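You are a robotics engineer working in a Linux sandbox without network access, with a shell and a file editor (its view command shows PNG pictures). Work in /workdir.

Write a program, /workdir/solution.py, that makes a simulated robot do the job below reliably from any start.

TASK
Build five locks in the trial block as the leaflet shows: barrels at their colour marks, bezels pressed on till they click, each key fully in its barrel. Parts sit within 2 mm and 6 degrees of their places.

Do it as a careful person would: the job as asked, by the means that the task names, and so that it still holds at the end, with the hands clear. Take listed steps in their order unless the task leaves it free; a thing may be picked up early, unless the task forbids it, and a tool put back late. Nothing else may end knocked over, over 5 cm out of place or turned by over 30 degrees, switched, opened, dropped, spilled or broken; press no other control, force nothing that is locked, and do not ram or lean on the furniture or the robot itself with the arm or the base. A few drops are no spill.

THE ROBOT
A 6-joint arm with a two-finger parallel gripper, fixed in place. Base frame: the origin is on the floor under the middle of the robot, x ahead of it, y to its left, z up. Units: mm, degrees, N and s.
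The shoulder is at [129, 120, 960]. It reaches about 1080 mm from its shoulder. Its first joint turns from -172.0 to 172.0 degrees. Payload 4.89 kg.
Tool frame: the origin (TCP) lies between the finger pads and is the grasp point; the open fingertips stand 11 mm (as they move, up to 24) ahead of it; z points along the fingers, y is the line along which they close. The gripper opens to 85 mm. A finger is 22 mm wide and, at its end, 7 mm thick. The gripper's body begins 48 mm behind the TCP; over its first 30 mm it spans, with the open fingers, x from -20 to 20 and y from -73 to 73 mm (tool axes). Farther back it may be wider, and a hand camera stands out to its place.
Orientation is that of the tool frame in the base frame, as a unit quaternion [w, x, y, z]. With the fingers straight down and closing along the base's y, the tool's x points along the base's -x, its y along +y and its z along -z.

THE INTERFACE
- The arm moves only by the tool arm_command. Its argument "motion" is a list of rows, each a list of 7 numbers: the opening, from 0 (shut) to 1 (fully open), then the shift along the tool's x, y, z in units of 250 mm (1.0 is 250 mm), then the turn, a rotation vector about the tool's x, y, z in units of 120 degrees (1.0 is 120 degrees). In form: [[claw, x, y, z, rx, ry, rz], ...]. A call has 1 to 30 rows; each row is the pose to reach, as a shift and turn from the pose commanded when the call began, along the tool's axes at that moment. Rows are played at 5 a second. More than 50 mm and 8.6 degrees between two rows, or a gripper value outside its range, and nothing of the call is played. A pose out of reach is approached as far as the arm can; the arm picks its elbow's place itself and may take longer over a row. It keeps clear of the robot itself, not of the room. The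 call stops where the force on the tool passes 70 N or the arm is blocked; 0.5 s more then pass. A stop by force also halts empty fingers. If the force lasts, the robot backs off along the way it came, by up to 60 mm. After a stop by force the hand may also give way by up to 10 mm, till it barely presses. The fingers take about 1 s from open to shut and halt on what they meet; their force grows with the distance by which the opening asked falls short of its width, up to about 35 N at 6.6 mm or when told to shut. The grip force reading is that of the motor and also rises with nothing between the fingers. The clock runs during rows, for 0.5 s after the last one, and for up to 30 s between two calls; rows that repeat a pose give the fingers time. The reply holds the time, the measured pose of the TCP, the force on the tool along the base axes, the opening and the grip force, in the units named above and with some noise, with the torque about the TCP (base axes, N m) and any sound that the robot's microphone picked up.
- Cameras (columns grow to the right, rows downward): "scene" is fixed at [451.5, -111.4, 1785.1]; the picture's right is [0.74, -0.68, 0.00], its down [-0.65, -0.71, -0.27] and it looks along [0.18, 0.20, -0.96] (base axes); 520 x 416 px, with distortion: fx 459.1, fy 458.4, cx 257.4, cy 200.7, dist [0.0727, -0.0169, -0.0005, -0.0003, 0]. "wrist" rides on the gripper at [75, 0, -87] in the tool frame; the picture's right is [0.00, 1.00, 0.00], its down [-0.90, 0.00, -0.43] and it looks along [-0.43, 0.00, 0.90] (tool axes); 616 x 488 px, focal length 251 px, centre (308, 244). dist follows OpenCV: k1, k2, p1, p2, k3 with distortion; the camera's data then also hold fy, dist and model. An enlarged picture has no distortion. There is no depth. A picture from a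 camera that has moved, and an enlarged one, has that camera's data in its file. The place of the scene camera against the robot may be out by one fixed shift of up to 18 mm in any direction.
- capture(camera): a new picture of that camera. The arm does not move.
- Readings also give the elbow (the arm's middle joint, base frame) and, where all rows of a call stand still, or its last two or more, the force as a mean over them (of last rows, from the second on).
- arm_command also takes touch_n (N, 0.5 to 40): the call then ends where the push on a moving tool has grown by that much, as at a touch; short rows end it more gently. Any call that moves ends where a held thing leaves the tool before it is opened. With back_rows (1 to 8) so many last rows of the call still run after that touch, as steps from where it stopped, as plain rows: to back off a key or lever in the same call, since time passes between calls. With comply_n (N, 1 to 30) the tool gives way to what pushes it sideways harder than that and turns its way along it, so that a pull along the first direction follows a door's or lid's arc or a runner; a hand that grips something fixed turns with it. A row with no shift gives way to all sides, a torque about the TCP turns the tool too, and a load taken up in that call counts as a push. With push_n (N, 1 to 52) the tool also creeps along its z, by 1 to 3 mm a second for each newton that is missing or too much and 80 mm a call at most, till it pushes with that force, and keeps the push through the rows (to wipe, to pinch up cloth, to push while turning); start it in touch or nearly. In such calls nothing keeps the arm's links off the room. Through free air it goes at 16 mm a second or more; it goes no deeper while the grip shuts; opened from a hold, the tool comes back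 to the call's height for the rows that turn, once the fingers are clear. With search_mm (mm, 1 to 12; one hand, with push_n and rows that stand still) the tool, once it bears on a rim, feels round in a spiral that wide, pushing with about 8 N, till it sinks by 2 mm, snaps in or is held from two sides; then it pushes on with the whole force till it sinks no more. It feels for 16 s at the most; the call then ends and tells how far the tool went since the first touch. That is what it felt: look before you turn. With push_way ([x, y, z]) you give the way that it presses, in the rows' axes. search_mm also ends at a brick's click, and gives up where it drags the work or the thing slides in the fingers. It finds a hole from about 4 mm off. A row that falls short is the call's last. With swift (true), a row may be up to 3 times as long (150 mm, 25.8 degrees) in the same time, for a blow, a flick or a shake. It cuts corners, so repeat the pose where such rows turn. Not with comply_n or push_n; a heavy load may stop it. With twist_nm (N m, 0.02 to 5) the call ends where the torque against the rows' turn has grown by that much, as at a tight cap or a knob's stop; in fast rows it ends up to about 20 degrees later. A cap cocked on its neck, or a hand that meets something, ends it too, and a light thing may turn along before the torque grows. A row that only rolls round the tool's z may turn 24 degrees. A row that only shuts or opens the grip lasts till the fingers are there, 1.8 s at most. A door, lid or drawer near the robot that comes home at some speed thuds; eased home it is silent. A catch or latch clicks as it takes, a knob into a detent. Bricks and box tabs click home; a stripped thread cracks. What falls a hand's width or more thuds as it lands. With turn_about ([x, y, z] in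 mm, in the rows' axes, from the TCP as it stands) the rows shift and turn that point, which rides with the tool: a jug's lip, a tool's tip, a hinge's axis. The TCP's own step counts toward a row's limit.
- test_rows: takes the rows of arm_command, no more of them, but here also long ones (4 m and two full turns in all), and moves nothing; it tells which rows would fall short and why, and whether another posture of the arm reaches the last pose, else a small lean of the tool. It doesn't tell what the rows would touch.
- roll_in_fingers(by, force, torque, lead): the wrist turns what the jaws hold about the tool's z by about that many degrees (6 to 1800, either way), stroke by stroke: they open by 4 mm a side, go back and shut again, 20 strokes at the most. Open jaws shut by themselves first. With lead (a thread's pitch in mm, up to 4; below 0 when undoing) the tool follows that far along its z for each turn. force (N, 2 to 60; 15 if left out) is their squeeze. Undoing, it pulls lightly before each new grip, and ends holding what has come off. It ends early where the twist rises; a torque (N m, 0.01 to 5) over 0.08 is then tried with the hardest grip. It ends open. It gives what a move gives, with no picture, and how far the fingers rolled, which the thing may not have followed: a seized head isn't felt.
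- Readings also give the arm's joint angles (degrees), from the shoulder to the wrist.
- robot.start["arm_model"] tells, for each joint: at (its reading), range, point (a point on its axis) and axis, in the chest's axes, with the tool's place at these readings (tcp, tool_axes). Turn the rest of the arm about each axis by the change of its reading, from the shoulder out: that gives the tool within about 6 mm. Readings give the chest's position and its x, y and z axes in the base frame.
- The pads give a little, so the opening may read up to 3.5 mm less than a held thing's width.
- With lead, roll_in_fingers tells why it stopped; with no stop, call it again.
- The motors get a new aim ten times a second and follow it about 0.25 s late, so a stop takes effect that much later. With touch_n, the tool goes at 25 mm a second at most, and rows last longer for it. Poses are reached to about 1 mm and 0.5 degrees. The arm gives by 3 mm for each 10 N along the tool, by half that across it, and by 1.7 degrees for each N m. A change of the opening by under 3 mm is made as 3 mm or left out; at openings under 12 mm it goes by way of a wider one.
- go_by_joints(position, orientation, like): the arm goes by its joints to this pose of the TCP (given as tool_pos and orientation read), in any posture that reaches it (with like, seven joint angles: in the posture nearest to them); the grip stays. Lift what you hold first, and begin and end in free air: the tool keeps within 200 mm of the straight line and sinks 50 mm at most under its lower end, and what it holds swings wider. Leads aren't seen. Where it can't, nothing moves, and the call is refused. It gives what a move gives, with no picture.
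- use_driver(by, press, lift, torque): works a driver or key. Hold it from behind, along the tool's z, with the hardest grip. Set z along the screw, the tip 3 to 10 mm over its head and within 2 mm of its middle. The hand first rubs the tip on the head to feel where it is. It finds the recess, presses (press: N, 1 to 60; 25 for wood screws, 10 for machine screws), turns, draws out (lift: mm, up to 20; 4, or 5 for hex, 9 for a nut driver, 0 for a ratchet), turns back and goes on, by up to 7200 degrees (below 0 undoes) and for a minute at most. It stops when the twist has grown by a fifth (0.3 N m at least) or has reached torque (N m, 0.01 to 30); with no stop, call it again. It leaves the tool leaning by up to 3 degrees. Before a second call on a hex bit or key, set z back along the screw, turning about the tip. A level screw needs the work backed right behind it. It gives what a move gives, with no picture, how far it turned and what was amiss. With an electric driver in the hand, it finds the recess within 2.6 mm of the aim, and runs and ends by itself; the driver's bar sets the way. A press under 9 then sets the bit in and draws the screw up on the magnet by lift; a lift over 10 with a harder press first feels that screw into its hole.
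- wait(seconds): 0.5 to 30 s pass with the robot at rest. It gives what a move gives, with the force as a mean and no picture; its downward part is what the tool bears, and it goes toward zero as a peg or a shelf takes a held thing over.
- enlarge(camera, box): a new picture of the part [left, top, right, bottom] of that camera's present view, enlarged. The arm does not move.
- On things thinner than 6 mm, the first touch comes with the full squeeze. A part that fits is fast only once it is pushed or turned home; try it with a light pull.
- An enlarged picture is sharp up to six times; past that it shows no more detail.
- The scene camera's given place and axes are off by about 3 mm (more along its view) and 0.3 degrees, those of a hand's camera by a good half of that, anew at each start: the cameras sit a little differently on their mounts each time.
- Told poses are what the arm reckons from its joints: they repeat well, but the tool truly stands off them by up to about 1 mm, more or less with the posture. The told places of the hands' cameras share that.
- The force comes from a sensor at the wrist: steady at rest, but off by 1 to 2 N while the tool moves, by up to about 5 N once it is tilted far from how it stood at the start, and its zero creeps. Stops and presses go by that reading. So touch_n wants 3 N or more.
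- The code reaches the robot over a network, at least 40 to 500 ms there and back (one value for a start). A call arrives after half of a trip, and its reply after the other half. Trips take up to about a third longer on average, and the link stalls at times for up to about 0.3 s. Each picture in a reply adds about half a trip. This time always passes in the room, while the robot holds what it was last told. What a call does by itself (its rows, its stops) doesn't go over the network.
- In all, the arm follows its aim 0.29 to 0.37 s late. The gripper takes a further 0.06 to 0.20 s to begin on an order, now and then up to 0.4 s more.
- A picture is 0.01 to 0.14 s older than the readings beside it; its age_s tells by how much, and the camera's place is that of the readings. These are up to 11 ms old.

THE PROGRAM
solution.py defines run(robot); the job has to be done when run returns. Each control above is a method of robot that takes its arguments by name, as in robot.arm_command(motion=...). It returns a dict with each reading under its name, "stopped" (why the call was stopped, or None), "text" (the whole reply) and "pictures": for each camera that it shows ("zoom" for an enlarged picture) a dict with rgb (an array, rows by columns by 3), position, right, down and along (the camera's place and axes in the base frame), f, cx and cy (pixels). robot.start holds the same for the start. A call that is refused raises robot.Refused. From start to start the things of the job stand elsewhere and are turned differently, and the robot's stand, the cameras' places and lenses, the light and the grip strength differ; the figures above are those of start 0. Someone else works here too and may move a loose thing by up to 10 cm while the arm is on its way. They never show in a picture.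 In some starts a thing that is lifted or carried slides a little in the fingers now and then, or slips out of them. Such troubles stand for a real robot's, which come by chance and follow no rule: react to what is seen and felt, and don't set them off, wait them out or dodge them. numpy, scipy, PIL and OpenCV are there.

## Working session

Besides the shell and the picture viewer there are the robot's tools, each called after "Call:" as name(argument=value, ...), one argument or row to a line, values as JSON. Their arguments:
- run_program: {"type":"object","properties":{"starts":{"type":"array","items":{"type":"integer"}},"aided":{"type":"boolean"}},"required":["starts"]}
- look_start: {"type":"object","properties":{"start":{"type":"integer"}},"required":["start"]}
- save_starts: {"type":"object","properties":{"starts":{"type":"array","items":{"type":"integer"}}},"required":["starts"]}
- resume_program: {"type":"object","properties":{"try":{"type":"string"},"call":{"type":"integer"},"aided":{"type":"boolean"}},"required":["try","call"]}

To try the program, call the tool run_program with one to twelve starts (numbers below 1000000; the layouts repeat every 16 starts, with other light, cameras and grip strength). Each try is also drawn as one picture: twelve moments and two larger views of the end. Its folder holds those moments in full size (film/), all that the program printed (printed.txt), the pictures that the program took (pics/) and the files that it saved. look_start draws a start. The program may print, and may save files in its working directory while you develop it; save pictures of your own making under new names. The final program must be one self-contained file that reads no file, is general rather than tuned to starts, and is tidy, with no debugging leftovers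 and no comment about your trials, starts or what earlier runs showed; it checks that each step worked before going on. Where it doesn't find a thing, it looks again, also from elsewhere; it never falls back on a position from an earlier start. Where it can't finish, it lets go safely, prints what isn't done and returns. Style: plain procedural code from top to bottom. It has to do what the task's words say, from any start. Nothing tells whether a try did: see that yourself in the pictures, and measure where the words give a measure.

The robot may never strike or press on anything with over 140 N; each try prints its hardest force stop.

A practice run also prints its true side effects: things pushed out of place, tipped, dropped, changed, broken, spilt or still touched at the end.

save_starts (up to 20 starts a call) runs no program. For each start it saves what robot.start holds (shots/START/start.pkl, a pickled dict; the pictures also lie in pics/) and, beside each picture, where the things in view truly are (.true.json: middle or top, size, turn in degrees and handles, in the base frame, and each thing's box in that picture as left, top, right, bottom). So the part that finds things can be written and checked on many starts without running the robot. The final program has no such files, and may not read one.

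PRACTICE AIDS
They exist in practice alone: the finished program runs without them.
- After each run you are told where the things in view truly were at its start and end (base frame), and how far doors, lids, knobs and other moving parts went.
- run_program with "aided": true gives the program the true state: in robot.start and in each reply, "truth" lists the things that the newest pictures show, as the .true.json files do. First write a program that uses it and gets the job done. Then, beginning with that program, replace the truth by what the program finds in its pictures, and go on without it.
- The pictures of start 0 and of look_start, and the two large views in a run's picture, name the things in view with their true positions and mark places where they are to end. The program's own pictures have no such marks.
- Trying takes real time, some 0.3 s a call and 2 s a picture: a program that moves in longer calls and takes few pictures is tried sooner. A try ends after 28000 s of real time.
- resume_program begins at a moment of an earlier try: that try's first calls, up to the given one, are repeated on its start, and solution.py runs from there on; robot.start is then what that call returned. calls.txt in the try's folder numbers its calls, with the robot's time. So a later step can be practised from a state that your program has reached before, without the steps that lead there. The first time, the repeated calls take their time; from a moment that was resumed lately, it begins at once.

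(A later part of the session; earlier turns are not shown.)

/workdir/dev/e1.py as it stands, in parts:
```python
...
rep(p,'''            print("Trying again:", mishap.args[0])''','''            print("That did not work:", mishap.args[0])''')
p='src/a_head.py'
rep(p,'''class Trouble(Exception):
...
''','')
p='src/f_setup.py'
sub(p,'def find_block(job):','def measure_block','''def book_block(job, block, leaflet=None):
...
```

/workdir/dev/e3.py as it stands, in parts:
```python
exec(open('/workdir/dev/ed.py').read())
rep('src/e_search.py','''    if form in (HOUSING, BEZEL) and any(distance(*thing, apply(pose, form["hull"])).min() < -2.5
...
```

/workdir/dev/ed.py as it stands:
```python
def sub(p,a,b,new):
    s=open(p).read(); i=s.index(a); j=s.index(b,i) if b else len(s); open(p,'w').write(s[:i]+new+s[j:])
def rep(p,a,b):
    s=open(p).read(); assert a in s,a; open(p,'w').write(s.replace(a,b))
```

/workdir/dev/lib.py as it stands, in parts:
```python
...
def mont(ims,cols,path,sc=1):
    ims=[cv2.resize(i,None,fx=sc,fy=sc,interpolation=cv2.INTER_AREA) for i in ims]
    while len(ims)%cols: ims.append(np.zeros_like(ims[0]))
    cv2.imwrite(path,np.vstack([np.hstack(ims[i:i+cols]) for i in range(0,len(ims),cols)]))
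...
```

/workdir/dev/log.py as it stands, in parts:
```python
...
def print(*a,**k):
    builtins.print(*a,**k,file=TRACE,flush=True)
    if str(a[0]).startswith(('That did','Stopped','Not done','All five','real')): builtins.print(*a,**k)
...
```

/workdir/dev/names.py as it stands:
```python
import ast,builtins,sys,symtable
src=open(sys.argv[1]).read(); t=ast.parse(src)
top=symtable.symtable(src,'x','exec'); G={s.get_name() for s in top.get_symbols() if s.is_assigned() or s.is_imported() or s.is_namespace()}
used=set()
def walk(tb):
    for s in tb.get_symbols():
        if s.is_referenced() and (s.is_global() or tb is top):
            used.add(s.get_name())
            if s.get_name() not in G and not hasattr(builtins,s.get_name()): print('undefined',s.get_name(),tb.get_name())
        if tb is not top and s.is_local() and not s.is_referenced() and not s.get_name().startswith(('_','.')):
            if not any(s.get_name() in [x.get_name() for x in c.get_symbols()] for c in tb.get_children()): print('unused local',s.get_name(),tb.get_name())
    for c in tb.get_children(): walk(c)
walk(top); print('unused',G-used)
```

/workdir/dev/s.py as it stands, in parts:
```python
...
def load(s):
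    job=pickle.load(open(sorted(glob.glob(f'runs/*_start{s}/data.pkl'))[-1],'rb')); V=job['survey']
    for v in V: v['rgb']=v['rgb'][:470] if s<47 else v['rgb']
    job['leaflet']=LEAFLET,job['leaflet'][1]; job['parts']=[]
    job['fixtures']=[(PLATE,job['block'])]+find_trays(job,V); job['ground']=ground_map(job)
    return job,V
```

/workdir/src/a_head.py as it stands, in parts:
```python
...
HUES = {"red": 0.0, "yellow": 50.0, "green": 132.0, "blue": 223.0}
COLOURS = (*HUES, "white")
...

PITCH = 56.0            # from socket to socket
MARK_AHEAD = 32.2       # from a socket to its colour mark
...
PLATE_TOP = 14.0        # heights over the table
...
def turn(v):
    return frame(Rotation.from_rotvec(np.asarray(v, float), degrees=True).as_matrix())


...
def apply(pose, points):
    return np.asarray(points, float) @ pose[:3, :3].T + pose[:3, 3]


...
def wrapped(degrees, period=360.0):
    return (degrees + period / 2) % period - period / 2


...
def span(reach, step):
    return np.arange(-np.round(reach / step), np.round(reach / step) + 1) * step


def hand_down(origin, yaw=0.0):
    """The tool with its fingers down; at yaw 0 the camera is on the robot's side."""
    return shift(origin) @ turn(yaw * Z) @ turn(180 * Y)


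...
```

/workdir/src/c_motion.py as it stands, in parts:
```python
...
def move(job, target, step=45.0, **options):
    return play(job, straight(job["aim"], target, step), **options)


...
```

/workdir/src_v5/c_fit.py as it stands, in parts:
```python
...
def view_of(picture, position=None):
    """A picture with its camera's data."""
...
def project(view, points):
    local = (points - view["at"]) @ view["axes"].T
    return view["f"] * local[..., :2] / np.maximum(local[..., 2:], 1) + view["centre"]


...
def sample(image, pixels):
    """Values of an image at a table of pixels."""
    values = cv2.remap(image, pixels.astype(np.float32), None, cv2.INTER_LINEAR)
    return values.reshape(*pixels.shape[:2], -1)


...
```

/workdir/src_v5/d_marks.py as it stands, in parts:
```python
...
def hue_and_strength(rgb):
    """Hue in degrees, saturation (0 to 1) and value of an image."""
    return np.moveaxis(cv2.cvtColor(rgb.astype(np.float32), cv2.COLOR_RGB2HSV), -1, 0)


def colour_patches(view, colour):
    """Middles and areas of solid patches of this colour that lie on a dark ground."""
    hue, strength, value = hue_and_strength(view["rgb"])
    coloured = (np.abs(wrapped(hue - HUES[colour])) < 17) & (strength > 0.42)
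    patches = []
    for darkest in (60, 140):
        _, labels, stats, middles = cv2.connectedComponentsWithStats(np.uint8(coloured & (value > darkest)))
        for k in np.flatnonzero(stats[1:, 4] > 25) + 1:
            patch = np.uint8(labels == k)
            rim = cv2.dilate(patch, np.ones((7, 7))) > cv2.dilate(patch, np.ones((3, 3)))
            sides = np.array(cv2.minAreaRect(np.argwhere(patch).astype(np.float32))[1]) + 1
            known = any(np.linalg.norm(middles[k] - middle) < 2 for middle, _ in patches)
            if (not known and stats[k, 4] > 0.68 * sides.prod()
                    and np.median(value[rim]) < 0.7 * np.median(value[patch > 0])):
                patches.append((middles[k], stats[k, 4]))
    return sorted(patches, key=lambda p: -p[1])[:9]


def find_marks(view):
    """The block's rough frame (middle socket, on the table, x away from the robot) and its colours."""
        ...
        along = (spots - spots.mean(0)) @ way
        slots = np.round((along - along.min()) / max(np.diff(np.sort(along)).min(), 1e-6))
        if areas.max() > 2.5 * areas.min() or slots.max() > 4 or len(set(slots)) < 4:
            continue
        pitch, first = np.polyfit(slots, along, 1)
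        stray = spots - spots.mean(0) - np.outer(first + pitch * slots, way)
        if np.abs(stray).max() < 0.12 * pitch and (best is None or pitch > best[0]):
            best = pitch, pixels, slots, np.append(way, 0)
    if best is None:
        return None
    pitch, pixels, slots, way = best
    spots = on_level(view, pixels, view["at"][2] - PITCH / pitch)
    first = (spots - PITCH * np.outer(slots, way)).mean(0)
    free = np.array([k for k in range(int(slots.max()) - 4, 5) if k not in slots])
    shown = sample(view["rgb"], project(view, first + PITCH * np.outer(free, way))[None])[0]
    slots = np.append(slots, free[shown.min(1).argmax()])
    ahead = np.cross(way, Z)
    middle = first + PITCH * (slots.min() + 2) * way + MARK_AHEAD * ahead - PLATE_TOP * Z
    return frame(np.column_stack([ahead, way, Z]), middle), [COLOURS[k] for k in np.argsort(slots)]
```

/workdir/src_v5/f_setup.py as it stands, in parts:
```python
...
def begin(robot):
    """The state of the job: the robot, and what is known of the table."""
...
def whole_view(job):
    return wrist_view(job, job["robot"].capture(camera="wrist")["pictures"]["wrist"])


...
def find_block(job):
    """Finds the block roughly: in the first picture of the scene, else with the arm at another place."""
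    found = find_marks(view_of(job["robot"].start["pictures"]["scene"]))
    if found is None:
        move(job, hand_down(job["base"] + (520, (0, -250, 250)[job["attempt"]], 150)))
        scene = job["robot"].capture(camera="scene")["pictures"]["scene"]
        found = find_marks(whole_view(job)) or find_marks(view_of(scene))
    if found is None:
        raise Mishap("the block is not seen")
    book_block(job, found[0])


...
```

View /workdir/pics/a.png

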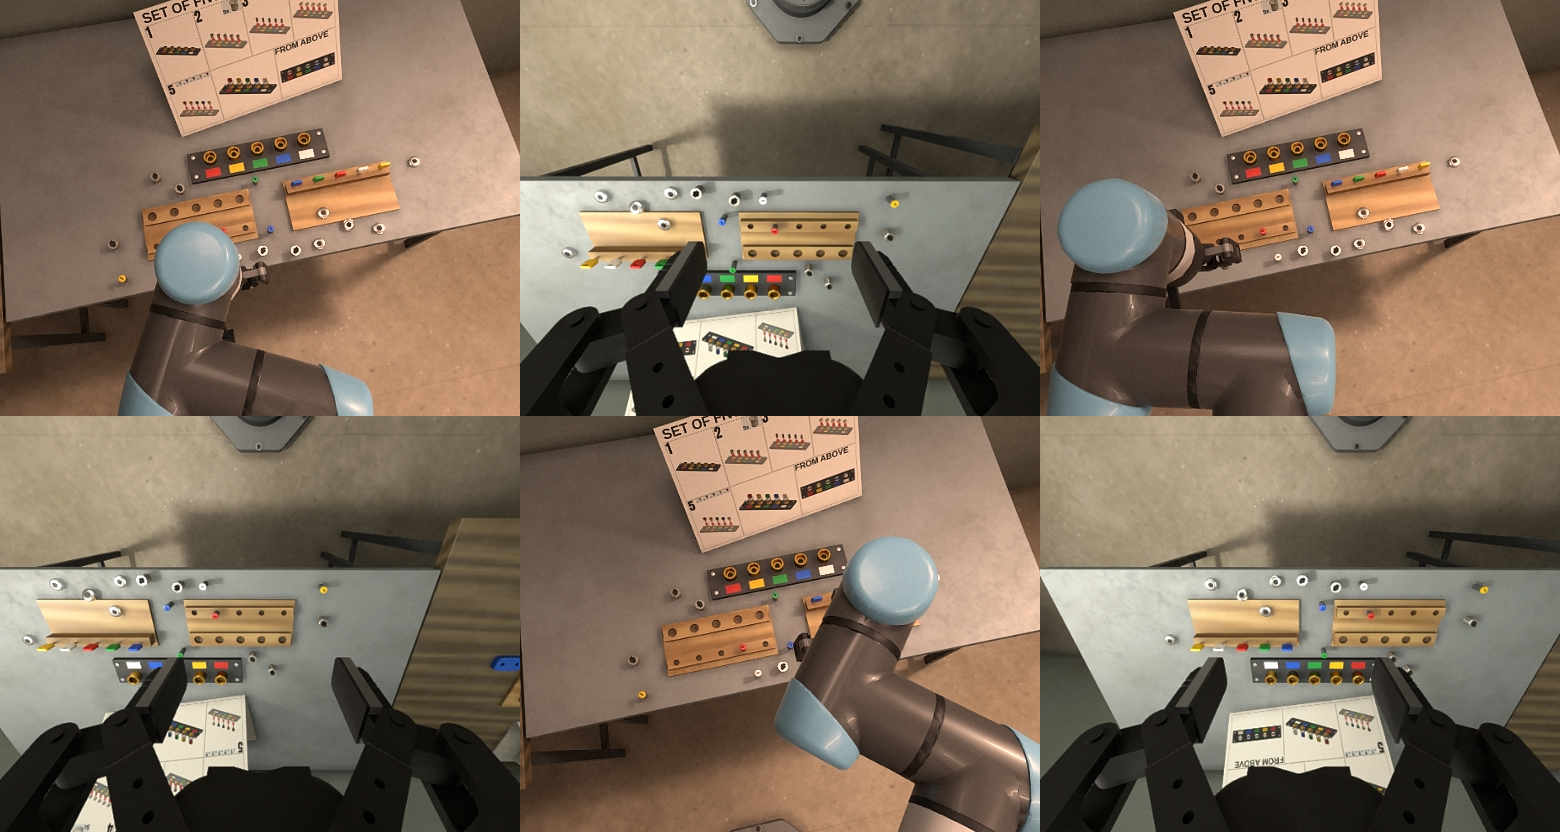

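```bash
cd /workdir && sed -n '1,40p' src/c_fit.py; cat runs/035_start146/pics/000_scene.json | head -c 900; echo; cat > dev/t65.py <<'EOF'
exec(open('/workdir/dev/lib.py').read())
from PIL import Image
def pic(f):
    j=json.load(open(f[:-4]+'.json')); j['rgb']=np.array(Image.open(f).convert('RGB')); return j
fs={}
for f in sorted(glob.glob('/workdir/runs/*_start*/pics/000_scene.png'))+sorted(glob.glob('/workdir/shots/*/pics/000_scene.png')):
    s=f.split('/')[3].split('start')[-1] if 'runs' in f else f.split('/')[3]; fs.setdefault(s,f)
if __name__=='__main__':
  print(len(fs))
  for s,f in fs.items():
    v=view_of(pic(f)); r=find_marks(v)
    if r is None: print(s,'NONE',[len(colour_patches(v,c)) for c in HUES])
EOF
python3 dev/t65.py
```

```text
# ---------------------------------------------------------------- pictures and edge fitting

def view_of(picture, position=None):
    """A picture with its camera's data."""
    u, _, vt = np.linalg.svd([picture["right"], picture["down"], picture["along"]])
    rgb = np.asarray(picture["rgb"], np.uint8)
    return dict(rgb=rgb, axes=u @ vt, f=float(picture["f"]), fields={}, hiders=[],
                at=np.array(picture["position"] if position is None else position, float),
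                centre=np.array([picture["cx"], picture["cy"]]) - 0.5)


def project(view, points):
    local = (points - view["at"]) @ view["axes"].T
    return view["f"] * local[..., :2] / np.maximum(local[..., 2:], 1) + view["centre"]


def on_level(view, pixels, z):
    """Where the rays of some pixels meet the height z."""
    flat = (np.asarray(pixels) - view["centre"]) / view["f"]
    rays = flat @ view["axes"][:2] + view["axes"][2]
    return view["at"] + rays * (z - view["at"][2]) / np.minimum(rays[..., 2:], -1e-3)


def in_picture(view, pixels, margin=3):
    return ((pixels > margin) & (pixels < np.array(view["rgb"].shape[1::-1]) - 1 - margin)).all(-1)


def mm_per_pixel(view, point):
    return max((point - view["at"]) @ view["axes"][2], 1) / view["f"]


def sample(image, pixels):
    """Values of an image at a table of pixels."""
    values = cv2.remap(image, pixels.astype(np.float32), None, cv2.INTER_LINEAR)
    return values.reshape(*pixels.shape[:2], -1)


def toned(view):
    """The picture, smoothed, on a scale on which dark and light edges weigh alike."""
{"position": [462.0, -136.6, 1750.8], "right": [-0.2124, -0.9772, 0.0], "down": [-0.9401, 0.2043, -0.2729], "along": [0.2667, -0.058, -0.962], "f": 449.4, "cx": 257.4, "cy": 200.7, "fy": 448.6, "dist": [0.0727, -0.0169, -0.0005, -0.0003, 0], "model": "radial", "age_s": 0.043}
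86
146 NONE [1, 2, 0, 1]
```

```bash
cd /workdir && cat > dev/t66.py <<'EOF'
exec(open('/workdir/dev/t65.py').read().split("if __name__")[0])
def balanced(view,q):
    white=np.percentile(view['rgb'],q,axis=(0,1))
    return dict(view,rgb=np.uint8(np.clip(view['rgb']*white.mean()/white,0,255)))
for q in (50,90,97):
    bad=[]
    for s,f in fs.items():
        v=view_of(pic(f)); r0=find_marks(v); r=find_marks(balanced(v,q))
        if r is None or (r0 and np.linalg.norm(r[0][:3,3]-r0[0][:3,3])>40): bad.append(s)
    print(q,bad)
EOF
python3 dev/t66.py
```

```text
50 ['42', '15']
90 ['42', '61', '15']
97 ['138', '15']
```

```bash
cd /workdir && cat > dev/t67.py <<'EOF'
exec(open('/workdir/dev/t66.py').read().split("for q in")[0])
for s in ('42','15','61','138'):
    v=view_of(pic(fs[s])); print(s,[ (lambda r:r and r[0][:3,3].round())(find_marks(w)) for w in (v,balanced(v,50),balanced(v,90),balanced(v,97))])
rows={'scene':[],'wrist':[]}
for s,f in fs.items():
    d=os.path.dirname(f); ws=[w for w in sorted(glob.glob(d+'/*_wrist.png')) if not w.endswith('000_wrist.png')]
    for cam,g in (('scene',f),('wrist',ws[0] if ws else None)):
        if not g: continue
        v=view_of(pic(g)); r=find_marks(v) or find_marks(balanced(v,50))
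        if not r: print('none',s,cam); continue
        P=apply(r[0],[(-MARK_AHEAD,y,PLATE_TOP) for y in span(112,56)]); c=sample(cv2.blur(v['rgb'],(3,3)),project(v,P)[None])[0]
        c=c[[r[1].index(k) for k in COLOURS]]; h,st,val=hue_and_strength(c[None]); rows[cam].append(np.r_[wrapped(h[0,:4]-np.array(list(HUES.values()))),st[0],val[0]])
        if s=='146': print(cam,c,rows[cam][-1])
for cam,R in rows.items():
    R=np.array(R); print(cam,len(R)); print(np.percentile(R,[0,5,50,95,100],axis=0))
EOF
python3 dev/t67.py
```

```text
42 [array([921., -21., 743.]), None, None, array([921., -21., 743.])]
15 [array([ 921., -163.,  751.]), None, None, None]
61 [array([ 918., -106.,  760.]), array([ 918., -106.,  758.]), None, array([ 917., -106.,  761.])]
138 [array([917.,   4., 749.]), array([920.,   2., 743.]), array([918.,   3., 747.]), None]
none 52 wrist
scene [[226  61  47]
 [255 184  41]
 [ 75 149  67]
 [ 76  96 170]
 [254 230 198]] [  4.69  -9.91 -17.85   4.23   0.79   0.84   0.55   0.55   0.22 226.   255.   149.   170.   254.  ]
none 146 wrist
scene 86
[[  0.    -9.91 -17.85  -2.75   0.57   0.46   0.49   0.55   0.   154.   182.   126.   160.   195.  ]
 [  0.5   -3.92  -7.74  -1.84   0.6    0.57   0.5    0.6    0.   174.   205.   145.25 174.75 222.5 ]
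 [  2.93  -0.4   -1.07   0.33   0.67   0.72   0.56   0.65   0.03 212.5  243.   170.5  213.5  250.  ]
 [  4.88   7.1    5.37   1.86   0.73   0.8    0.62   0.72   0.1  243.   255.   203.   246.25 255.  ]
 [  5.96   9.08   6.91   4.23   0.79   0.84   0.69   0.78   0.22 254.   255.   207.   255.   255.  ]]
wrist 71
[[  0.    -7.48 -12.    -4.96   0.62   0.47   0.52   0.57   0.   149.   164.    99.   138.   201.  ]
 [  0.91  -5.48  -6.51  -1.12   0.65   0.7    0.55   0.61   0.   168.5  168.   109.5  151.   213.5 ]
 [  3.09  -2.31  -1.16   0.77   0.69   0.79   0.6    0.67   0.02 208.   213.   139.   196.   250.  ]
 [  4.7    5.07   4.75   2.43   0.73   0.83   0.64   0.71   0.09 246.   254.5  198.5  253.   255.  ]
 [  6.1   10.     7.76   2.94   0.75   0.85   0.66   0.74   0.12 255.   255.   227.   255.   255.  ]]
```

```bash
cd /workdir && python3 - <<'EOF'
exec(open('dev/ed.py').read())
rep('src/d_marks.py','''    coloured = (np.abs(wrapped(hue - HUES[colour])) < 17) & (strength > 0.42)
''','''    leeway = 17 if colour in ("red", "yellow") else 30      # brass and wood lie between those two
    coloured = (np.abs(wrapped(hue - HUES[colour])) < leeway) & (strength > 0.42)
''')
rep('src/d_marks.py','''    if best is None:
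        return None
''','''    if best is None or view["at"][2] - PITCH / best[0] < LOWEST_TABLE:    # or it is the leaflet's small picture
        return None
''')
rep('src/a_head.py','''PITCH = 56.0 ''','''LOWEST_TABLE = 500.0
PITCH = 56.0 ''')
rep('src/f_setup.py','''        move(job, hand_down(job["base"] + (520, (0, -250, 250)[job["attempt"]], 150)))
''','''        move(job, hand_down(job["base"] + (520, (-150, -300, 150)[job["attempt"]], 150)) @ turn(-18 * Y))
''')
EOF
python3 - <<'EOF'
exec(open('/workdir/dev/lib.py').read())
print((hand_down((0,0,0))@turn(-18*Y))[:3,2])
EOF
python3 dev/t67.py | head -8
```

```text
[ 0.31  0.   -0.95]
42 [array([921., -21., 743.]), None, None, array([921., -21., 743.])]
15 [array([ 921., -163.,  751.]), None, None, None]
61 [array([ 918., -106.,  760.]), array([ 918., -106.,  758.]), None, array([ 917., -106.,  761.])]
138 [array([917.,   4., 749.]), array([920.,   2., 743.]), array([918.,   3., 747.]), None]
none 52 wrist
scene [[227  61  47]
 [255 184  41]
 [ 75 149  67]
```

```bash
cd /workdir && cat > dev/t68.py <<'EOF'
exec(open('/workdir/dev/t66.py').read().split("for q in")[0])
ims=[]
for s,q in (('42',50),('15',50),('61',90),('138',97)):
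    v=view_of(pic(fs[s])); w=balanced(v,q); r=find_marks(v)
    P=project(v,apply(r[0],[(-MARK_AHEAD,y,PLATE_TOP) for y in span(112,56)]))
    print(s,[(c,[int(a) for m,a in colour_patches(w,c) if np.linalg.norm(P-m,axis=1).min()<6]) for c in HUES])
    c=P[2].astype(int); ims.append(cv2.resize(w['rgb'][max(c[1]-75,0):max(c[1]-75,0)+150,c[0]-75:c[0]+75,::-1],(450,450),interpolation=cv2.INTER_NEAREST))
mont(ims,4,'pics/a.png')
# stress: casts and gains
rng=np.random.default_rng(0); n=bad=wrong=0
for s,f in fs.items():
    v=view_of(pic(f)); r0=find_marks(v)
    if r0 is None: print('raw fails',s); continue
    for k in range(4):
        w=dict(v,rgb=np.uint8(np.clip(v['rgb']*rng.normal(1,.05,3)*rng.uniform(.8,1.15),0,255))); r=find_marks(w); n+=1
        bad+=r is None; wrong+=bool(r) and (np.linalg.norm(r[0][:3,3]-r0[0][:3,3])>45)
print(n,bad,wrong)
EOF
python3 dev/t68.py
```

```text
42 [('red', [81]), ('yellow', [32]), ('green', [72]), ('blue', [119])]
15 [('red', [136]), ('yellow', []), ('green', [110]), ('blue', [171])]
61 [('red', [113]), ('yellow', []), ('green', [130]), ('blue', [171])]
138 [('red', [102]), ('yellow', []), ('green', [57]), ('blue', [91])]
344 37 0
```

View /workdir/pics/a.png

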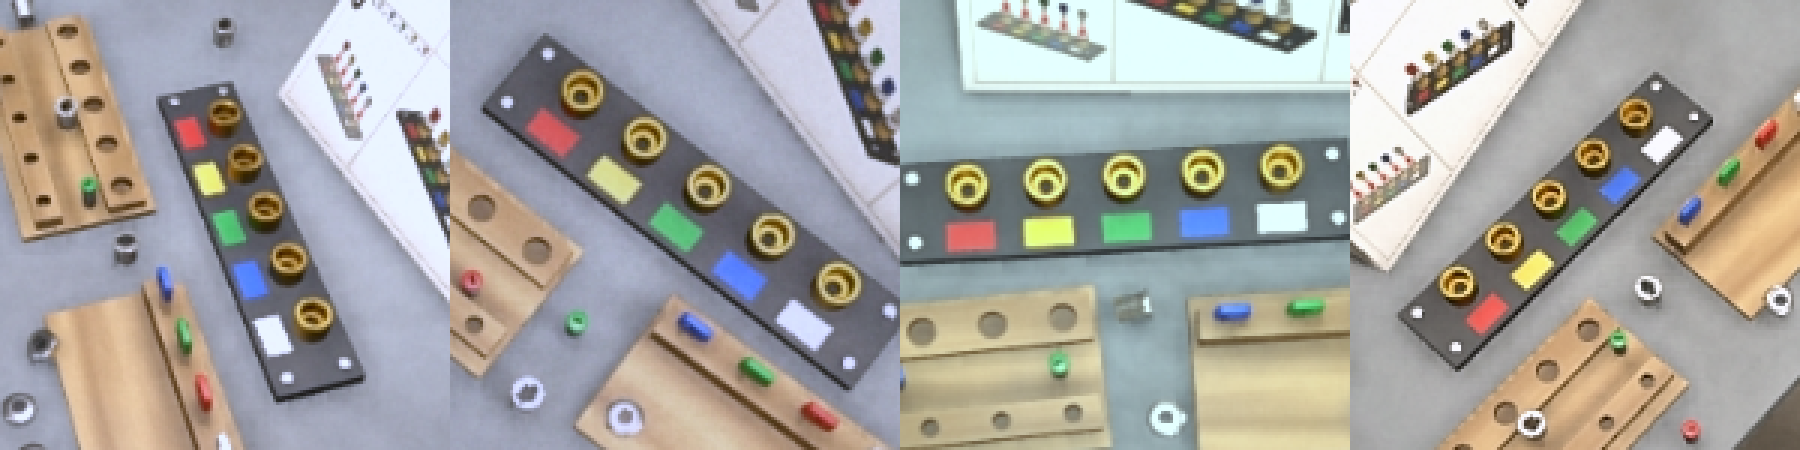

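```bash
cd /workdir && cat > dev/t69.py <<'EOF'
exec(open('/workdir/dev/t66.py').read().split("for q in")[0])
from multiprocessing import Pool
def make(levels):
    def colour_patches(view, colour):
        hue, strength, value = hue_and_strength(view["rgb"])
        leeway = 17 if colour in ("red", "yellow") else 30
        coloured = np.abs(wrapped(hue - HUES[colour])) < leeway
        patches = []
        for palest,darkest in levels:
            _, labels, stats, middles = cv2.connectedComponentsWithStats(np.uint8(coloured & (strength>palest) & (value > darkest)))
            for k in np.flatnonzero(stats[1:, 4] > 25) + 1:
                patch = np.uint8(labels == k)
                rim = cv2.dilate(patch, np.ones((7, 7))) > cv2.dilate(patch, np.ones((3, 3)))
                sides = np.array(cv2.minAreaRect(np.argwhere(patch).astype(np.float32))[1]) + 1
                known = any(np.linalg.norm(middles[k] - middle) < 2 for middle, _ in patches)
                if (not known and stats[k, 4] > 0.68 * sides.prod() and np.median(value[rim]) < 0.7 * np.median(value[patch > 0])):
                    patches.append((middles[k], stats[k, 4]))
        return sorted(patches, key=lambda p: -p[1])[:9]
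    return colour_patches
V=[]
for s,f in fs.items():
    d=os.path.dirname(f); ws=[w for w in sorted(glob.glob(d+'/*_wrist.png')) if not w.endswith('000_wrist.png')]
    for cam,g in (('scene',f),('wrist',ws[0] if ws else None)):
        if g:
            v=view_of(pic(g)); r=find_marks(v)
            if r: V.append((cam,s,v,r))
def test(levels):
    globals()['colour_patches']=make(levels); rng=np.random.default_rng(0); out={'scene':[0,0,0],'wrist':[0,0,0]}; t=time.time()
    for cam,s,v,r0 in V:
        for k in range(3):
            w=dict(v,rgb=np.uint8(np.clip(v['rgb']*rng.normal(1,.05,3)*rng.uniform(.8,1.15),0,255))); r=find_marks(w); o=out[cam]; o[0]+=1
            o[1]+=r is None; o[2]+=int(bool(r) and (np.linalg.norm(r[0][:3,3]-r0[0][:3,3])>45 or r[1]!=r0[1]))
    return levels,out,round(time.time()-t)
with Pool(4) as p:
    for r in p.imap(test,[((.42,60),(.42,140)),((.42,60),(.3,140),(.3,190)),((.42,60),(.42,120),(.3,160),(.3,200)),((.42,60),(.42,110),(.3,150),(.3,190),(.3,220))]): print(r,flush=True)
EOF
nproc; timeout 560 python3 dev/t69.py
```

```text
2
(((0.42, 60), (0.42, 140)), {'scene': [258, 17, 0], 'wrist': [213, 1, 0]}, 133)
(((0.42, 60), (0.3, 140), (0.3, 190)), {'scene': [258, 13, 0], 'wrist': [213, 1, 0]}, 156)
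(((0.42, 60), (0.42, 120), (0.3, 160), (0.3, 200)), {'scene': [258, 13, 0], 'wrist': [213, 1, 0]}, 180)
(((0.42, 60), (0.42, 110), (0.3, 150), (0.3, 190), (0.3, 220)), {'scene': [258, 13, 0], 'wrist': [213, 1, 0]}, 191)
```

```bash
cd /workdir && python3 - <<'EOF'
exec(open('dev/ed.py').read())
rep('src/d_marks.py','''    coloured = (np.abs(wrapped(hue - HUES[colour])) < leeway) & (strength > 0.42)
    patches = []
    for darkest in (60, 140):
        _, labels, stats, middles = cv2.connectedComponentsWithStats(np.uint8(coloured & (value > darkest)))
''','''    patches = []
    for palest, darkest in ((0.42, 60), (0.3, 140), (0.3, 190)):
        coloured = (np.abs(wrapped(hue - HUES[colour])) < leeway) & (strength > palest) & (value > darkest)
        _, labels, stats, middles = cv2.connectedComponentsWithStats(np.uint8(coloured))
''')
EOF
cat > dev/fb.py <<'EOF'

def run(robot):
    job=begin(robot); out=[]
    for a in range(3):
        move(job, hand_down(job["base"] + (520, (-150, -300, 150)[a], 150)) @ turn(-18 * Y)); r=find_marks(whole_view(job)); out.append(r and (r[0][:3,3].round(),''.join(c[0] for c in r[1])))
    print('That did',job['base'].round(),out)
EOF
./mk.sh dev/fb.py
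```

```text
(no output)
```

Call:
run_program(
  starts=[146,138,131,52],
)

```text
start 146: the program ran to its end; ended at 9 s after 6 calls; force stops 0; side effects: none; picture: runs/036_start146/film.png
truly, at the start (base frame, mm): lock housing middle [847.0, 34.0, 752.0], turned -175.0 degrees; red barrel middle [685.0, -95.0, 764.0], turned -90.0 degrees; lock housing middle [710.0, 147.0, 752.0], turned -147.0 degrees; yellow barrel middle [630.0, 134.0, 756.0], turned -138.0 degrees; lock housing middle [613.0, -243.0, 752.0], turned 137.0 degrees; green barrel middle [790.0, -189.0, 756.0], turned 21.0 degrees; lock housing middle [807.0, -17.0, 752.0], turned 28.0 degrees; blue barrel middle [670.0, -199.0, 756.0], turned -163.0 degrees; lock housing middle [627.0, -173.0, 752.0], turned 143.0 degrees; white barrel middle [623.0, -116.0, 756.0], turned 94.0 degrees; chrome bezel middle [619.0, -300.0, 745.0], turned -2.0 degrees; red trial key middle [755.0, -376.0, 776.0], turned -90.0 degrees; chrome bezel middle [685.0, -325.0, 753.0], turned -90.0 degrees; yellow trial key middle [755.0, -476.0, 776.0], turned -90.0 degrees; chrome bezel middle [648.0, -375.0, 749.0], turned 128.0 degrees; green trial key middle [755.0, -326.0, 776.0], turned -90.0 degrees
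truly, at the end (base frame, mm): lock housing middle [847.0, 34.0, 752.0], turned -175.0 degrees; red barrel middle [685.0, -95.0, 764.0], turned -90.0 degrees; lock housing middle [710.0, 147.0, 752.0], turned -147.0 degrees; yellow barrel middle [630.0, 134.0, 756.0], turned -138.0 degrees; lock housing middle [613.0, -243.0, 752.0], turned 137.0 degrees; green barrel middle [790.0, -189.0, 756.0], turned 21.0 degrees; lock housing middle [807.0, -17.0, 752.0], turned 28.0 degrees; blue barrel middle [670.0, -199.0, 756.0], turned -163.0 degrees; lock housing middle [627.0, -173.0, 752.0], turned 143.0 degrees; white barrel middle [623.0, -116.0, 756.0], turned 94.0 degrees; chrome bezel middle [619.0, -300.0, 745.0], turned -2.0 degrees; red trial key middle [755.0, -376.0, 776.0], turned -90.0 degrees; chrome bezel middle [685.0, -325.0, 753.0], turned -90.0 degrees; yellow trial key middle [755.0, -476.0, 776.0], turned -90.0 degrees; chrome bezel middle [648.0, -375.0, 749.0], turned 128.0 degrees; green trial key middle [755.0, -326.0, 776.0], turned -90.0 degrees
That did [ 60.   0. 960.] [(array([ 866., -212.,  738.]), 'wbgyr'), (array([ 865., -212.,  739.]), 'wbgyr'), (array([ 865., -212.,  738.]), 'wbgyr')]

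start 138: the program ran to its end; ended at 10 s after 6 calls; force stops 0; side effects: none; picture: runs/036_start138/film.png
truly, at the start (base frame, mm): lock housing middle [772.0, 303.0, 750.0], turned 168.0 degrees; red barrel middle [677.0, 63.0, 756.0], turned -126.0 degrees; lock housing middle [778.0, 148.0, 760.0], turned -121.0 degrees; yellow barrel middle [680.0, 295.0, 756.0], turned 153.0 degrees; lock housing middle [953.0, 217.0, 752.0], turned -125.0 degrees; green barrel middle [774.0, 48.0, 764.0], turned -137.0 degrees; lock housing middle [792.0, -7.0, 752.0], turned 173.0 degrees; blue barrel middle [674.0, 229.0, 756.0], turned 71.0 degrees; lock housing middle [736.0, 355.0, 752.0], turned 115.0 degrees; white barrel middle [716.0, 194.0, 764.0], turned 98.0 degrees; chrome bezel middle [703.0, -79.0, 750.0], turned -118.0 degrees; red trial key middle [805.0, -176.0, 776.0], turned -90.0 degrees; chrome bezel middle [673.0, -127.0, 745.0], turned -5.0 degrees; yellow trial key middle [805.0, -276.0, 776.0], turned -90.0 degrees; chrome bezel middle [673.0, -172.0, 745.0], turned 6.0 degrees; green trial key middle [805.0, -126.0, 776.0], turned -90.0 degrees
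truly, at the end (base frame, mm): lock housing middle [772.0, 303.0, 750.0], turned 168.0 degrees; red barrel middle [677.0, 63.0, 756.0], turned -126.0 degrees; lock housing middle [778.0, 148.0, 760.0], turned -121.0 degrees; yellow barrel middle [680.0, 295.0, 756.0], turned 153.0 degrees; lock housing middle [953.0, 217.0, 752.0], turned -125.0 degrees; green barrel middle [774.0, 48.0, 764.0], turned -137.0 degrees; lock housing middle [792.0, -7.0, 752.0], turned 173.0 degrees; blue barrel middle [674.0, 229.0, 756.0], turned 71.0 degrees; lock housing middle [736.0, 355.0, 752.0], turned 115.0 degrees; white barrel middle [716.0, 194.0, 764.0], turned 98.0 degrees; chrome bezel middle [703.0, -79.0, 750.0], turned -118.0 degrees; red trial key middle [805.0, -176.0, 776.0], turned -90.0 degrees; chrome bezel middle [673.0, -127.0, 745.0], turned -5.0 degrees; yellow trial key middle [805.0, -276.0, 776.0], turned -90.0 degrees; chrome bezel middle [673.0, -172.0, 745.0], turned 6.0 degrees; green trial key middle [805.0, -126.0, 776.0], turned -90.0 degrees
That did [ 60.   0. 960.] [(array([913., -11., 740.]), 'wbgyr'), (array([913., -12., 740.]), 'wbgyr'), (array([915., -10., 738.]), 'wbgyr')]

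start 131: the program ran to its end; ended at 8 s after 6 calls; force stops 0; side effects: none; picture: runs/036_start131/film.png
truly, at the start (base frame, mm): lock housing middle [768.0, 44.0, 752.0], turned -122.0 degrees; red barrel middle [579.0, -44.0, 747.0], turned 98.0 degrees; lock housing middle [608.0, -163.0, 752.0], turned 112.0 degrees; yellow barrel middle [584.0, 141.0, 756.0], turned 80.0 degrees; lock housing middle [752.0, -153.0, 752.0], turned -71.0 degrees; green barrel middle [580.0, -115.0, 756.0], turned -114.0 degrees; lock housing middle [659.0, 83.0, 760.0], turned 140.0 degrees; blue barrel middle [585.0, 31.0, 756.0], turned -17.0 degrees; lock housing middle [677.0, -161.0, 752.0], turned 39.0 degrees; white barrel middle [579.0, 91.0, 756.0], turned -48.0 degrees; chrome bezel middle [635.0, -225.0, 753.0], turned -90.0 degrees; red trial key middle [705.0, -326.0, 776.0], turned -90.0 degrees; chrome bezel middle [582.0, -247.0, 745.0], turned -78.0 degrees; yellow trial key middle [705.0, -426.0, 776.0], turned -90.0 degrees; chrome bezel middle [602.0, -344.0, 750.0], turned -163.0 degrees; green trial key middle [705.0, -276.0, 776.0], turned -90.0 degrees
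truly, at the end (base frame, mm): lock housing middle [768.0, 44.0, 752.0], turned -122.0 degrees; red barrel middle [579.0, -44.0, 747.0], turned 98.0 degrees; lock housing middle [608.0, -163.0, 752.0], turned 112.0 degrees; yellow barrel middle [584.0, 141.0, 756.0], turned 80.0 degrees; lock housing middle [752.0, -153.0, 752.0], turned -71.0 degrees; green barrel middle [580.0, -115.0, 756.0], turned -114.0 degrees; lock housing middle [659.0, 83.0, 760.0], turned 140.0 degrees; blue barrel middle [585.0, 31.0, 756.0], turned -17.0 degrees; lock housing middle [677.0, -161.0, 752.0], turned 39.0 degrees; white barrel middle [579.0, 91.0, 756.0], turned -48.0 degrees; chrome bezel middle [635.0, -225.0, 753.0], turned -90.0 degrees; red trial key middle [705.0, -326.0, 776.0], turned -90.0 degrees; chrome bezel middle [582.0, -247.0, 745.0], turned -78.0 degrees; yellow trial key middle [705.0, -426.0, 776.0], turned -90.0 degrees; chrome bezel middle [602.0, -344.0, 750.0], turned -163.0 degrees; green trial key middle [705.0, -276.0, 776.0], turned -90.0 degrees
That did [ 60.  -0. 960.] [(array([ 818., -158.,  739.]), 'wbgyr'), (array([ 817., -158.,  739.]), 'wbgyr'), (array([ 820., -158.,  737.]), 'wbgyr')]

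start 52: the program ran to its end; ended at 8 s after 6 calls; force stops 0; side effects: none; picture: runs/036_start52/film.png
truly, at the start (base frame, mm): lock housing middle [561.0, 9.0, 752.0], turned 66.0 degrees; red barrel middle [578.0, -88.0, 756.0], turned 128.0 degrees; lock housing middle [551.0, -210.0, 752.0], turned 153.0 degrees; yellow barrel middle [630.0, 231.0, 756.0], turned 129.0 degrees; lock housing middle [775.0, 72.0, 752.0], turned -110.0 degrees; green barrel middle [664.0, -119.0, 764.0], turned 76.0 degrees; lock housing middle [700.0, 216.0, 752.0], turned -158.0 degrees; blue barrel middle [635.0, 5.0, 764.0], turned -90.0 degrees; lock housing middle [585.0, -132.0, 752.0], turned 18.0 degrees; white barrel middle [692.0, 171.0, 756.0], turned 61.0 degrees; chrome bezel middle [697.0, -165.0, 745.0], turned -165.0 degrees; red trial key middle [699.0, -333.0, 776.0], turned -95.0 degrees; chrome bezel middle [622.0, -302.0, 753.0], turned -122.0 degrees; yellow trial key middle [691.0, -433.0, 776.0], turned -95.0 degrees; chrome bezel middle [562.0, -355.0, 745.0], turned -170.0 degrees; green trial key middle [703.0, -283.0, 776.0], turned -95.0 degrees
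truly, at the end (base frame, mm): lock housing middle [561.0, 9.0, 752.0], turned 66.0 degrees; red barrel middle [578.0, -88.0, 756.0], turned 128.0 degrees; lock housing middle [551.0, -210.0, 752.0], turned 153.0 degrees; yellow barrel middle [630.0, 231.0, 756.0], turned 129.0 degrees; lock housing middle [775.0, 72.0, 752.0], turned -110.0 degrees; green barrel middle [664.0, -119.0, 764.0], turned 76.0 degrees; lock housing middle [700.0, 216.0, 752.0], turned -158.0 degrees; blue barrel middle [635.0, 5.0, 764.0], turned -90.0 degrees; lock housing middle [585.0, -132.0, 752.0], turned 18.0 degrees; white barrel middle [692.0, 171.0, 756.0], turned 61.0 degrees; chrome bezel middle [697.0, -165.0, 745.0], turned -165.0 degrees; red trial key middle [699.0, -333.0, 776.0], turned -95.0 degrees; chrome bezel middle [622.0, -302.0, 753.0], turned -122.0 degrees; yellow trial key middle [691.0, -433.0, 776.0], turned -95.0 degrees; chrome bezel middle [562.0, -355.0, 745.0], turned -170.0 degrees; green trial key middle [703.0, -283.0, 776.0], turned -95.0 degrees
That did [ 60.   0. 960.] [(array([ 814., -158.,  738.]), 'wbgyr'), (array([ 814., -159.,  738.]), 'wbgyr'), (array([ 815., -158.,  739.]), 'wbgyr')]
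```

```bash
cd /workdir && rm -rf src_v6 && cp -r src src_v6 && cat src/*.py > solution.py && python3 dev/names.py solution.py | grep -v "unused local"; python3 -m pyflakes solution.py 2>&1 | head; awk 'length>118{print FILENAME": "FNR": "length}' solution.py; wc -l solution.py; grep -n "print(\|open(\|import " solution.py; sed -n '40,104p;134,169p' src/c_fit.py
```

```text
unused {'run'}
python3.13: No module named pyflakes
1878 solution.py
8:import functools
9:import itertools
11:import cv2
12:import numpy as np
13:from scipy import ndimage
14:from scipy.spatial.transform import Rotation
1848:            print("That did not work:", mishap.args[0])
1868:            print("That did not work:", mishap.args[0])
1878:    print("Not done: " + ", ".join(missing) if missing else "All five locks are built.")
    """The picture, smoothed, on a scale on which dark and light edges weigh alike."""
    if "toned" not in view["fields"]:
        tones = 16 * np.sqrt(view["rgb"].astype(np.float32) + 8)
        view["fields"]["toned"] = cv2.GaussianBlur(tones, (0, 0), 0.8)
    return view["fields"]["toned"]


def edge_field(view, shrink, blur):
    """Edge directions as doubled angles, of length 1 on a clear edge."""
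    if (shrink, blur) not in view["fields"]:
        small = cv2.resize(toned(view), None, fx=1 / shrink, fy=1 / shrink, interpolation=cv2.INTER_AREA)
        gx, gy = (cv2.Sobel(small, -1, *d) / 8 for d in ((1, 0), (0, 1)))
        xx, yy, xy = (gx * gx).sum(2), (gy * gy).sum(2), (gx * gy).sum(2)
        field = np.dstack([xx - yy, 2 * xy]) / (xx + yy + 14)[..., None]
        view["fields"][shrink, blur] = cv2.GaussianBlur(field, (0, 0), blur) if blur else field
    return view["fields"][shrink, blur]


SIGHT_STEPS = np.array([0.7, 1.3, 2, 3, 4.5, 6, 8, 10, 13, 16, 20, 25, 31, 38, 46, 55])


def seen_edges(view, form, pose, others=(), most=None):
    """Points and tangents, in the shape's frame, of the edges that this view shows."""
    rows = form["edges"]
    sight = apply(inverse(pose), view["at"]) - rows[:, :3]
    first, second = (sight * rows[:, 6:9]).sum(1) > 0, (sight * rows[:, 9:12]).sum(1) > 0
    rows = rows[(first != second) | (first & (rows[:, 12] > 0))]
    if most:
        rows = rows[np.linspace(0, len(rows) - 1, min(len(rows), most)).astype(int)]
    points = apply(pose, rows[:, :3])
    rays = points[:, None] + SIGHT_STEPS[:, None] * unit(view["at"] - points)[:, None]
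    clear = np.ones(len(rows), bool)
    for other, place in [(form, pose), *others, *view["hiders"]]:
        if other is form or distance(other, place, pose[:3, 3]) < 70:
            clear &= (distance(other, place, rays) > -0.15).all(1)
    return rows[clear, :3], rows[clear, 3:6]


def scan(view, form, pose, offsets, grain, blur=0.0, others=(), most=None):
    """How well the edges match with the shape shifted by each offset, and which share is in view.

    Edges along the chief direction and across it count apart, so a straight line scores little.
    """
    points, tangents = seen_edges(view, form, pose, others, most)
    if len(points) < 8:
        return np.zeros(len(offsets)), np.zeros(len(offsets))
    points = apply(pose, points)
    shrink = max(1, int(round(grain / mm_per_pixel(view, pose[:3, 3]))))
    way = unit(project(view, points + 0.05 * tangents @ pose[:3, :3].T) - project(view, points))
    wanted = np.column_stack([way[:, 1] ** 2 - way[:, 0] ** 2, -2 * way[:, 0] * way[:, 1]])
    lens = np.vstack([view["f"] * view["axes"][:2] + np.outer(view["centre"] + 0.5, view["axes"][2]),
                      shrink * view["axes"][2]])
    here = ((points - view["at"]) @ lens.T).astype(np.float32)
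    moved = (offsets @ lens.T).astype(np.float32)
    depth = moved[:, 2:] + here[:, 2]
    u, v = ((moved[:, k:k + 1] + here[:, k]) / depth - 0.5 for k in (0, 1))
    field = edge_field(view, shrink, blur)
    inside = ((u > 0) & (v > 0) & (u < field.shape[1] - 1) & (v < field.shape[0] - 1)).mean(1)
    found = cv2.remap(field, u, v, cv2.INTER_LINEAR).reshape(len(offsets), -1)
    chief = wanted @ wanted.sum(0) > 0
    halves = [(wanted * half[:, None]).ravel() / max(half.sum(), 4) for half in (chief, ~chief)]
    scores = found @ np.float32(halves).T
    return 0.8 * scores.min(1) + 0.2 * scores.max(1), inside


def fit(views, form, pose, reaches, leeway=FREE, others=(), expected=None):
    """Moves a pose till the shape's edges lie on the pictures' edges.

    reaches: how far (mm) edges are looked for in each round. leeway: how far the pose may
    stray from the expected one, along and about the base axes (or as a 6 x 6 stiffness).
    """
    expected = pose if expected is None else expected
    prior = np.asarray(leeway, float) if np.ndim(leeway) == 2 else np.diag(1 / np.square(leeway))
    for reach in reaches:
        slopes, gaps, weights, widths = [np.zeros((0, 6))], [[]], [[]], [[]]
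        for view in views:
            points, tangents = seen_edges(view, form, pose, others)
            if len(points) < 8:
                continue
            points = apply(pose, points)
            pixels = project(view, points)
            way = project(view, points + 0.05 * tangents @ pose[:3, :3].T) - pixels
            normals = unit(way)[:, ::-1] * [1, -1]
            pixel_reach = max(1.6, reach / mm_per_pixel(view, pose[:3, 3]))
            gap, weight = nearest_edges(view, pixels, normals, pixel_reach)
            slope = np.column_stack([((project(view, points + 0.01 * d) - pixels) * normals).sum(1) / 0.01
                                     for d in (X, Y, Z)])
            slopes.append(np.hstack([slope, np.radians(np.cross(points - pose[:3, 3], slope))]))
            gaps.append(gap)
            weights.append(weight / (1 + (pixel_reach / 2.5) ** 2 + (0.3 / mm_per_pixel(view, pose[:3, 3])) ** 2))
            widths.append(np.full(len(gap), pixel_reach / 2.5))
        slopes, gaps, weights, widths = (np.concatenate(a) for a in (slopes, gaps, weights, widths))
        strayed = np.r_[pose[:3, 3] - expected[:3, 3], turn_of(pose @ inverse(expected))]
        step = np.zeros(6)
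        for _ in range(4):
            w = weights / (1 + ((gaps - slopes @ step) / widths) ** 2) / 3
            step = np.linalg.solve(slopes.T @ (slopes * w[:, None]) + prior,
                                   slopes.T @ (w * gaps) - prior @ strayed)
        pose = frame(turn(step[3:])[:3, :3] @ pose[:3, :3], pose[:3, 3] + step[:3])
    return pose
```

```bash
cd /workdir && sed -n '/^def inspect/,/^def see_seat/p;/^def lay_aside/,/^def make_room/p' src/h_job.py
```

```text
def inspect(job, part):
    """Looks at a loose part from close by and corrects what is known of it; gives the views."""
    form, colour, pose = part["form"], part["colour"], part["pose"]
    point, upright = middle_of(form, pose), is_upright(pose)
    on_rim = form is BEZEL and abs(pose[2, 2]) < 0.5    # it shows too little from above
    views = views_from(job, point, 200, 120, (40,), side=pose[:3, 2]) if on_rim else []
    views += views_from(job, point, 200, 120, (25,) if views else (25, 0))
    forget(job, part)
    if not views:
        raise Mishap(f"a {form['name']} lies where the camera cannot get to")
    leeway = (2, 2, 0.3, 0.3, 0.3, 10) if upright else (2, 2, 1, 5, 5, 10)
    seen = best_of([refined(job, views, form, pose, leeway),
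                    located(job, views, form, [pose], lattice(span(9, 0.6), span(9, 0.6), [0]), leeway)])
    if not upright or seen["score"] < (0.4 if form is KEY else 0.55) or seen["colour"] != colour:
        seen = best_of([refined(job, views, form, seen["pose"], (2, 2, 1, 3, 3, 10)),
                        explain(job, views, point, [form], odd=True)])
    spare = not is_lacking(job, form, colour)   # enough others of its kind are known
    if seen["score"] < (0.65 if spare else 0.55):
        seen = best_of([seen, wiggled(job, views, seen)])
        other = explain(job, views, point, [f for f in PARTS if f is not form], odd=True)
        if other and other["score"] > (seen["score"] if spare else max(0.5, seen["score"] + 0.12)):
            seen = other
    if seen["score"] < 0.3 or not seen["colour"]:
        job["ghosts"].append(point)
        raise Mishap(f"no {form['name']} is found where one was seen", point)
    part.update(right_side_up(job, views, seen), inspected=True)
    job["parts"].append(part)
    if seen["form"] is not form or seen["colour"] != colour:
        raise Mishap(f"what seemed a {colour} {form['name']} is a {seen['colour']} {seen['form']['name']}")
    if form is BARREL and abs(seen["pose"][2, 2]) < 0.7:    # its slot shows only from the cap's side
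        views += views_from(job, point, 200, 120, (35,), side=seen["pose"][:3, 2])
        part["pose"] = refined(job, views, form, seen["pose"], (1, 1, 1, 3, 3, 10), [part])["pose"]
    return views


def see_seat(job, form, place):
def lay_aside(job, part, place, views):
    """Sets a part down on a free spot, upright if the hand can turn it so; tells whether it could."""
    if not grippable(job, part):
        return False
    spots = list(free_spots(job))
    way = way_standing(job, part, spots)
    to_edge = way_to_edge(job, part) if way is None and part["form"] is BEZEL else None
    if to_edge:
        pick(job, part, to_edge, views)
        swing_upright(job, to_edge["goals"])
        return True
    if way is None:
        way = way_standing(job, part, spots, 180) if part["form"] is BEZEL else way_lying(job, part, spots, place)
    if way:
        pick(job, part, way, views)
        set_down(job, way["goals"])
    return way is not None


def make_room(job, part, place, views):
```

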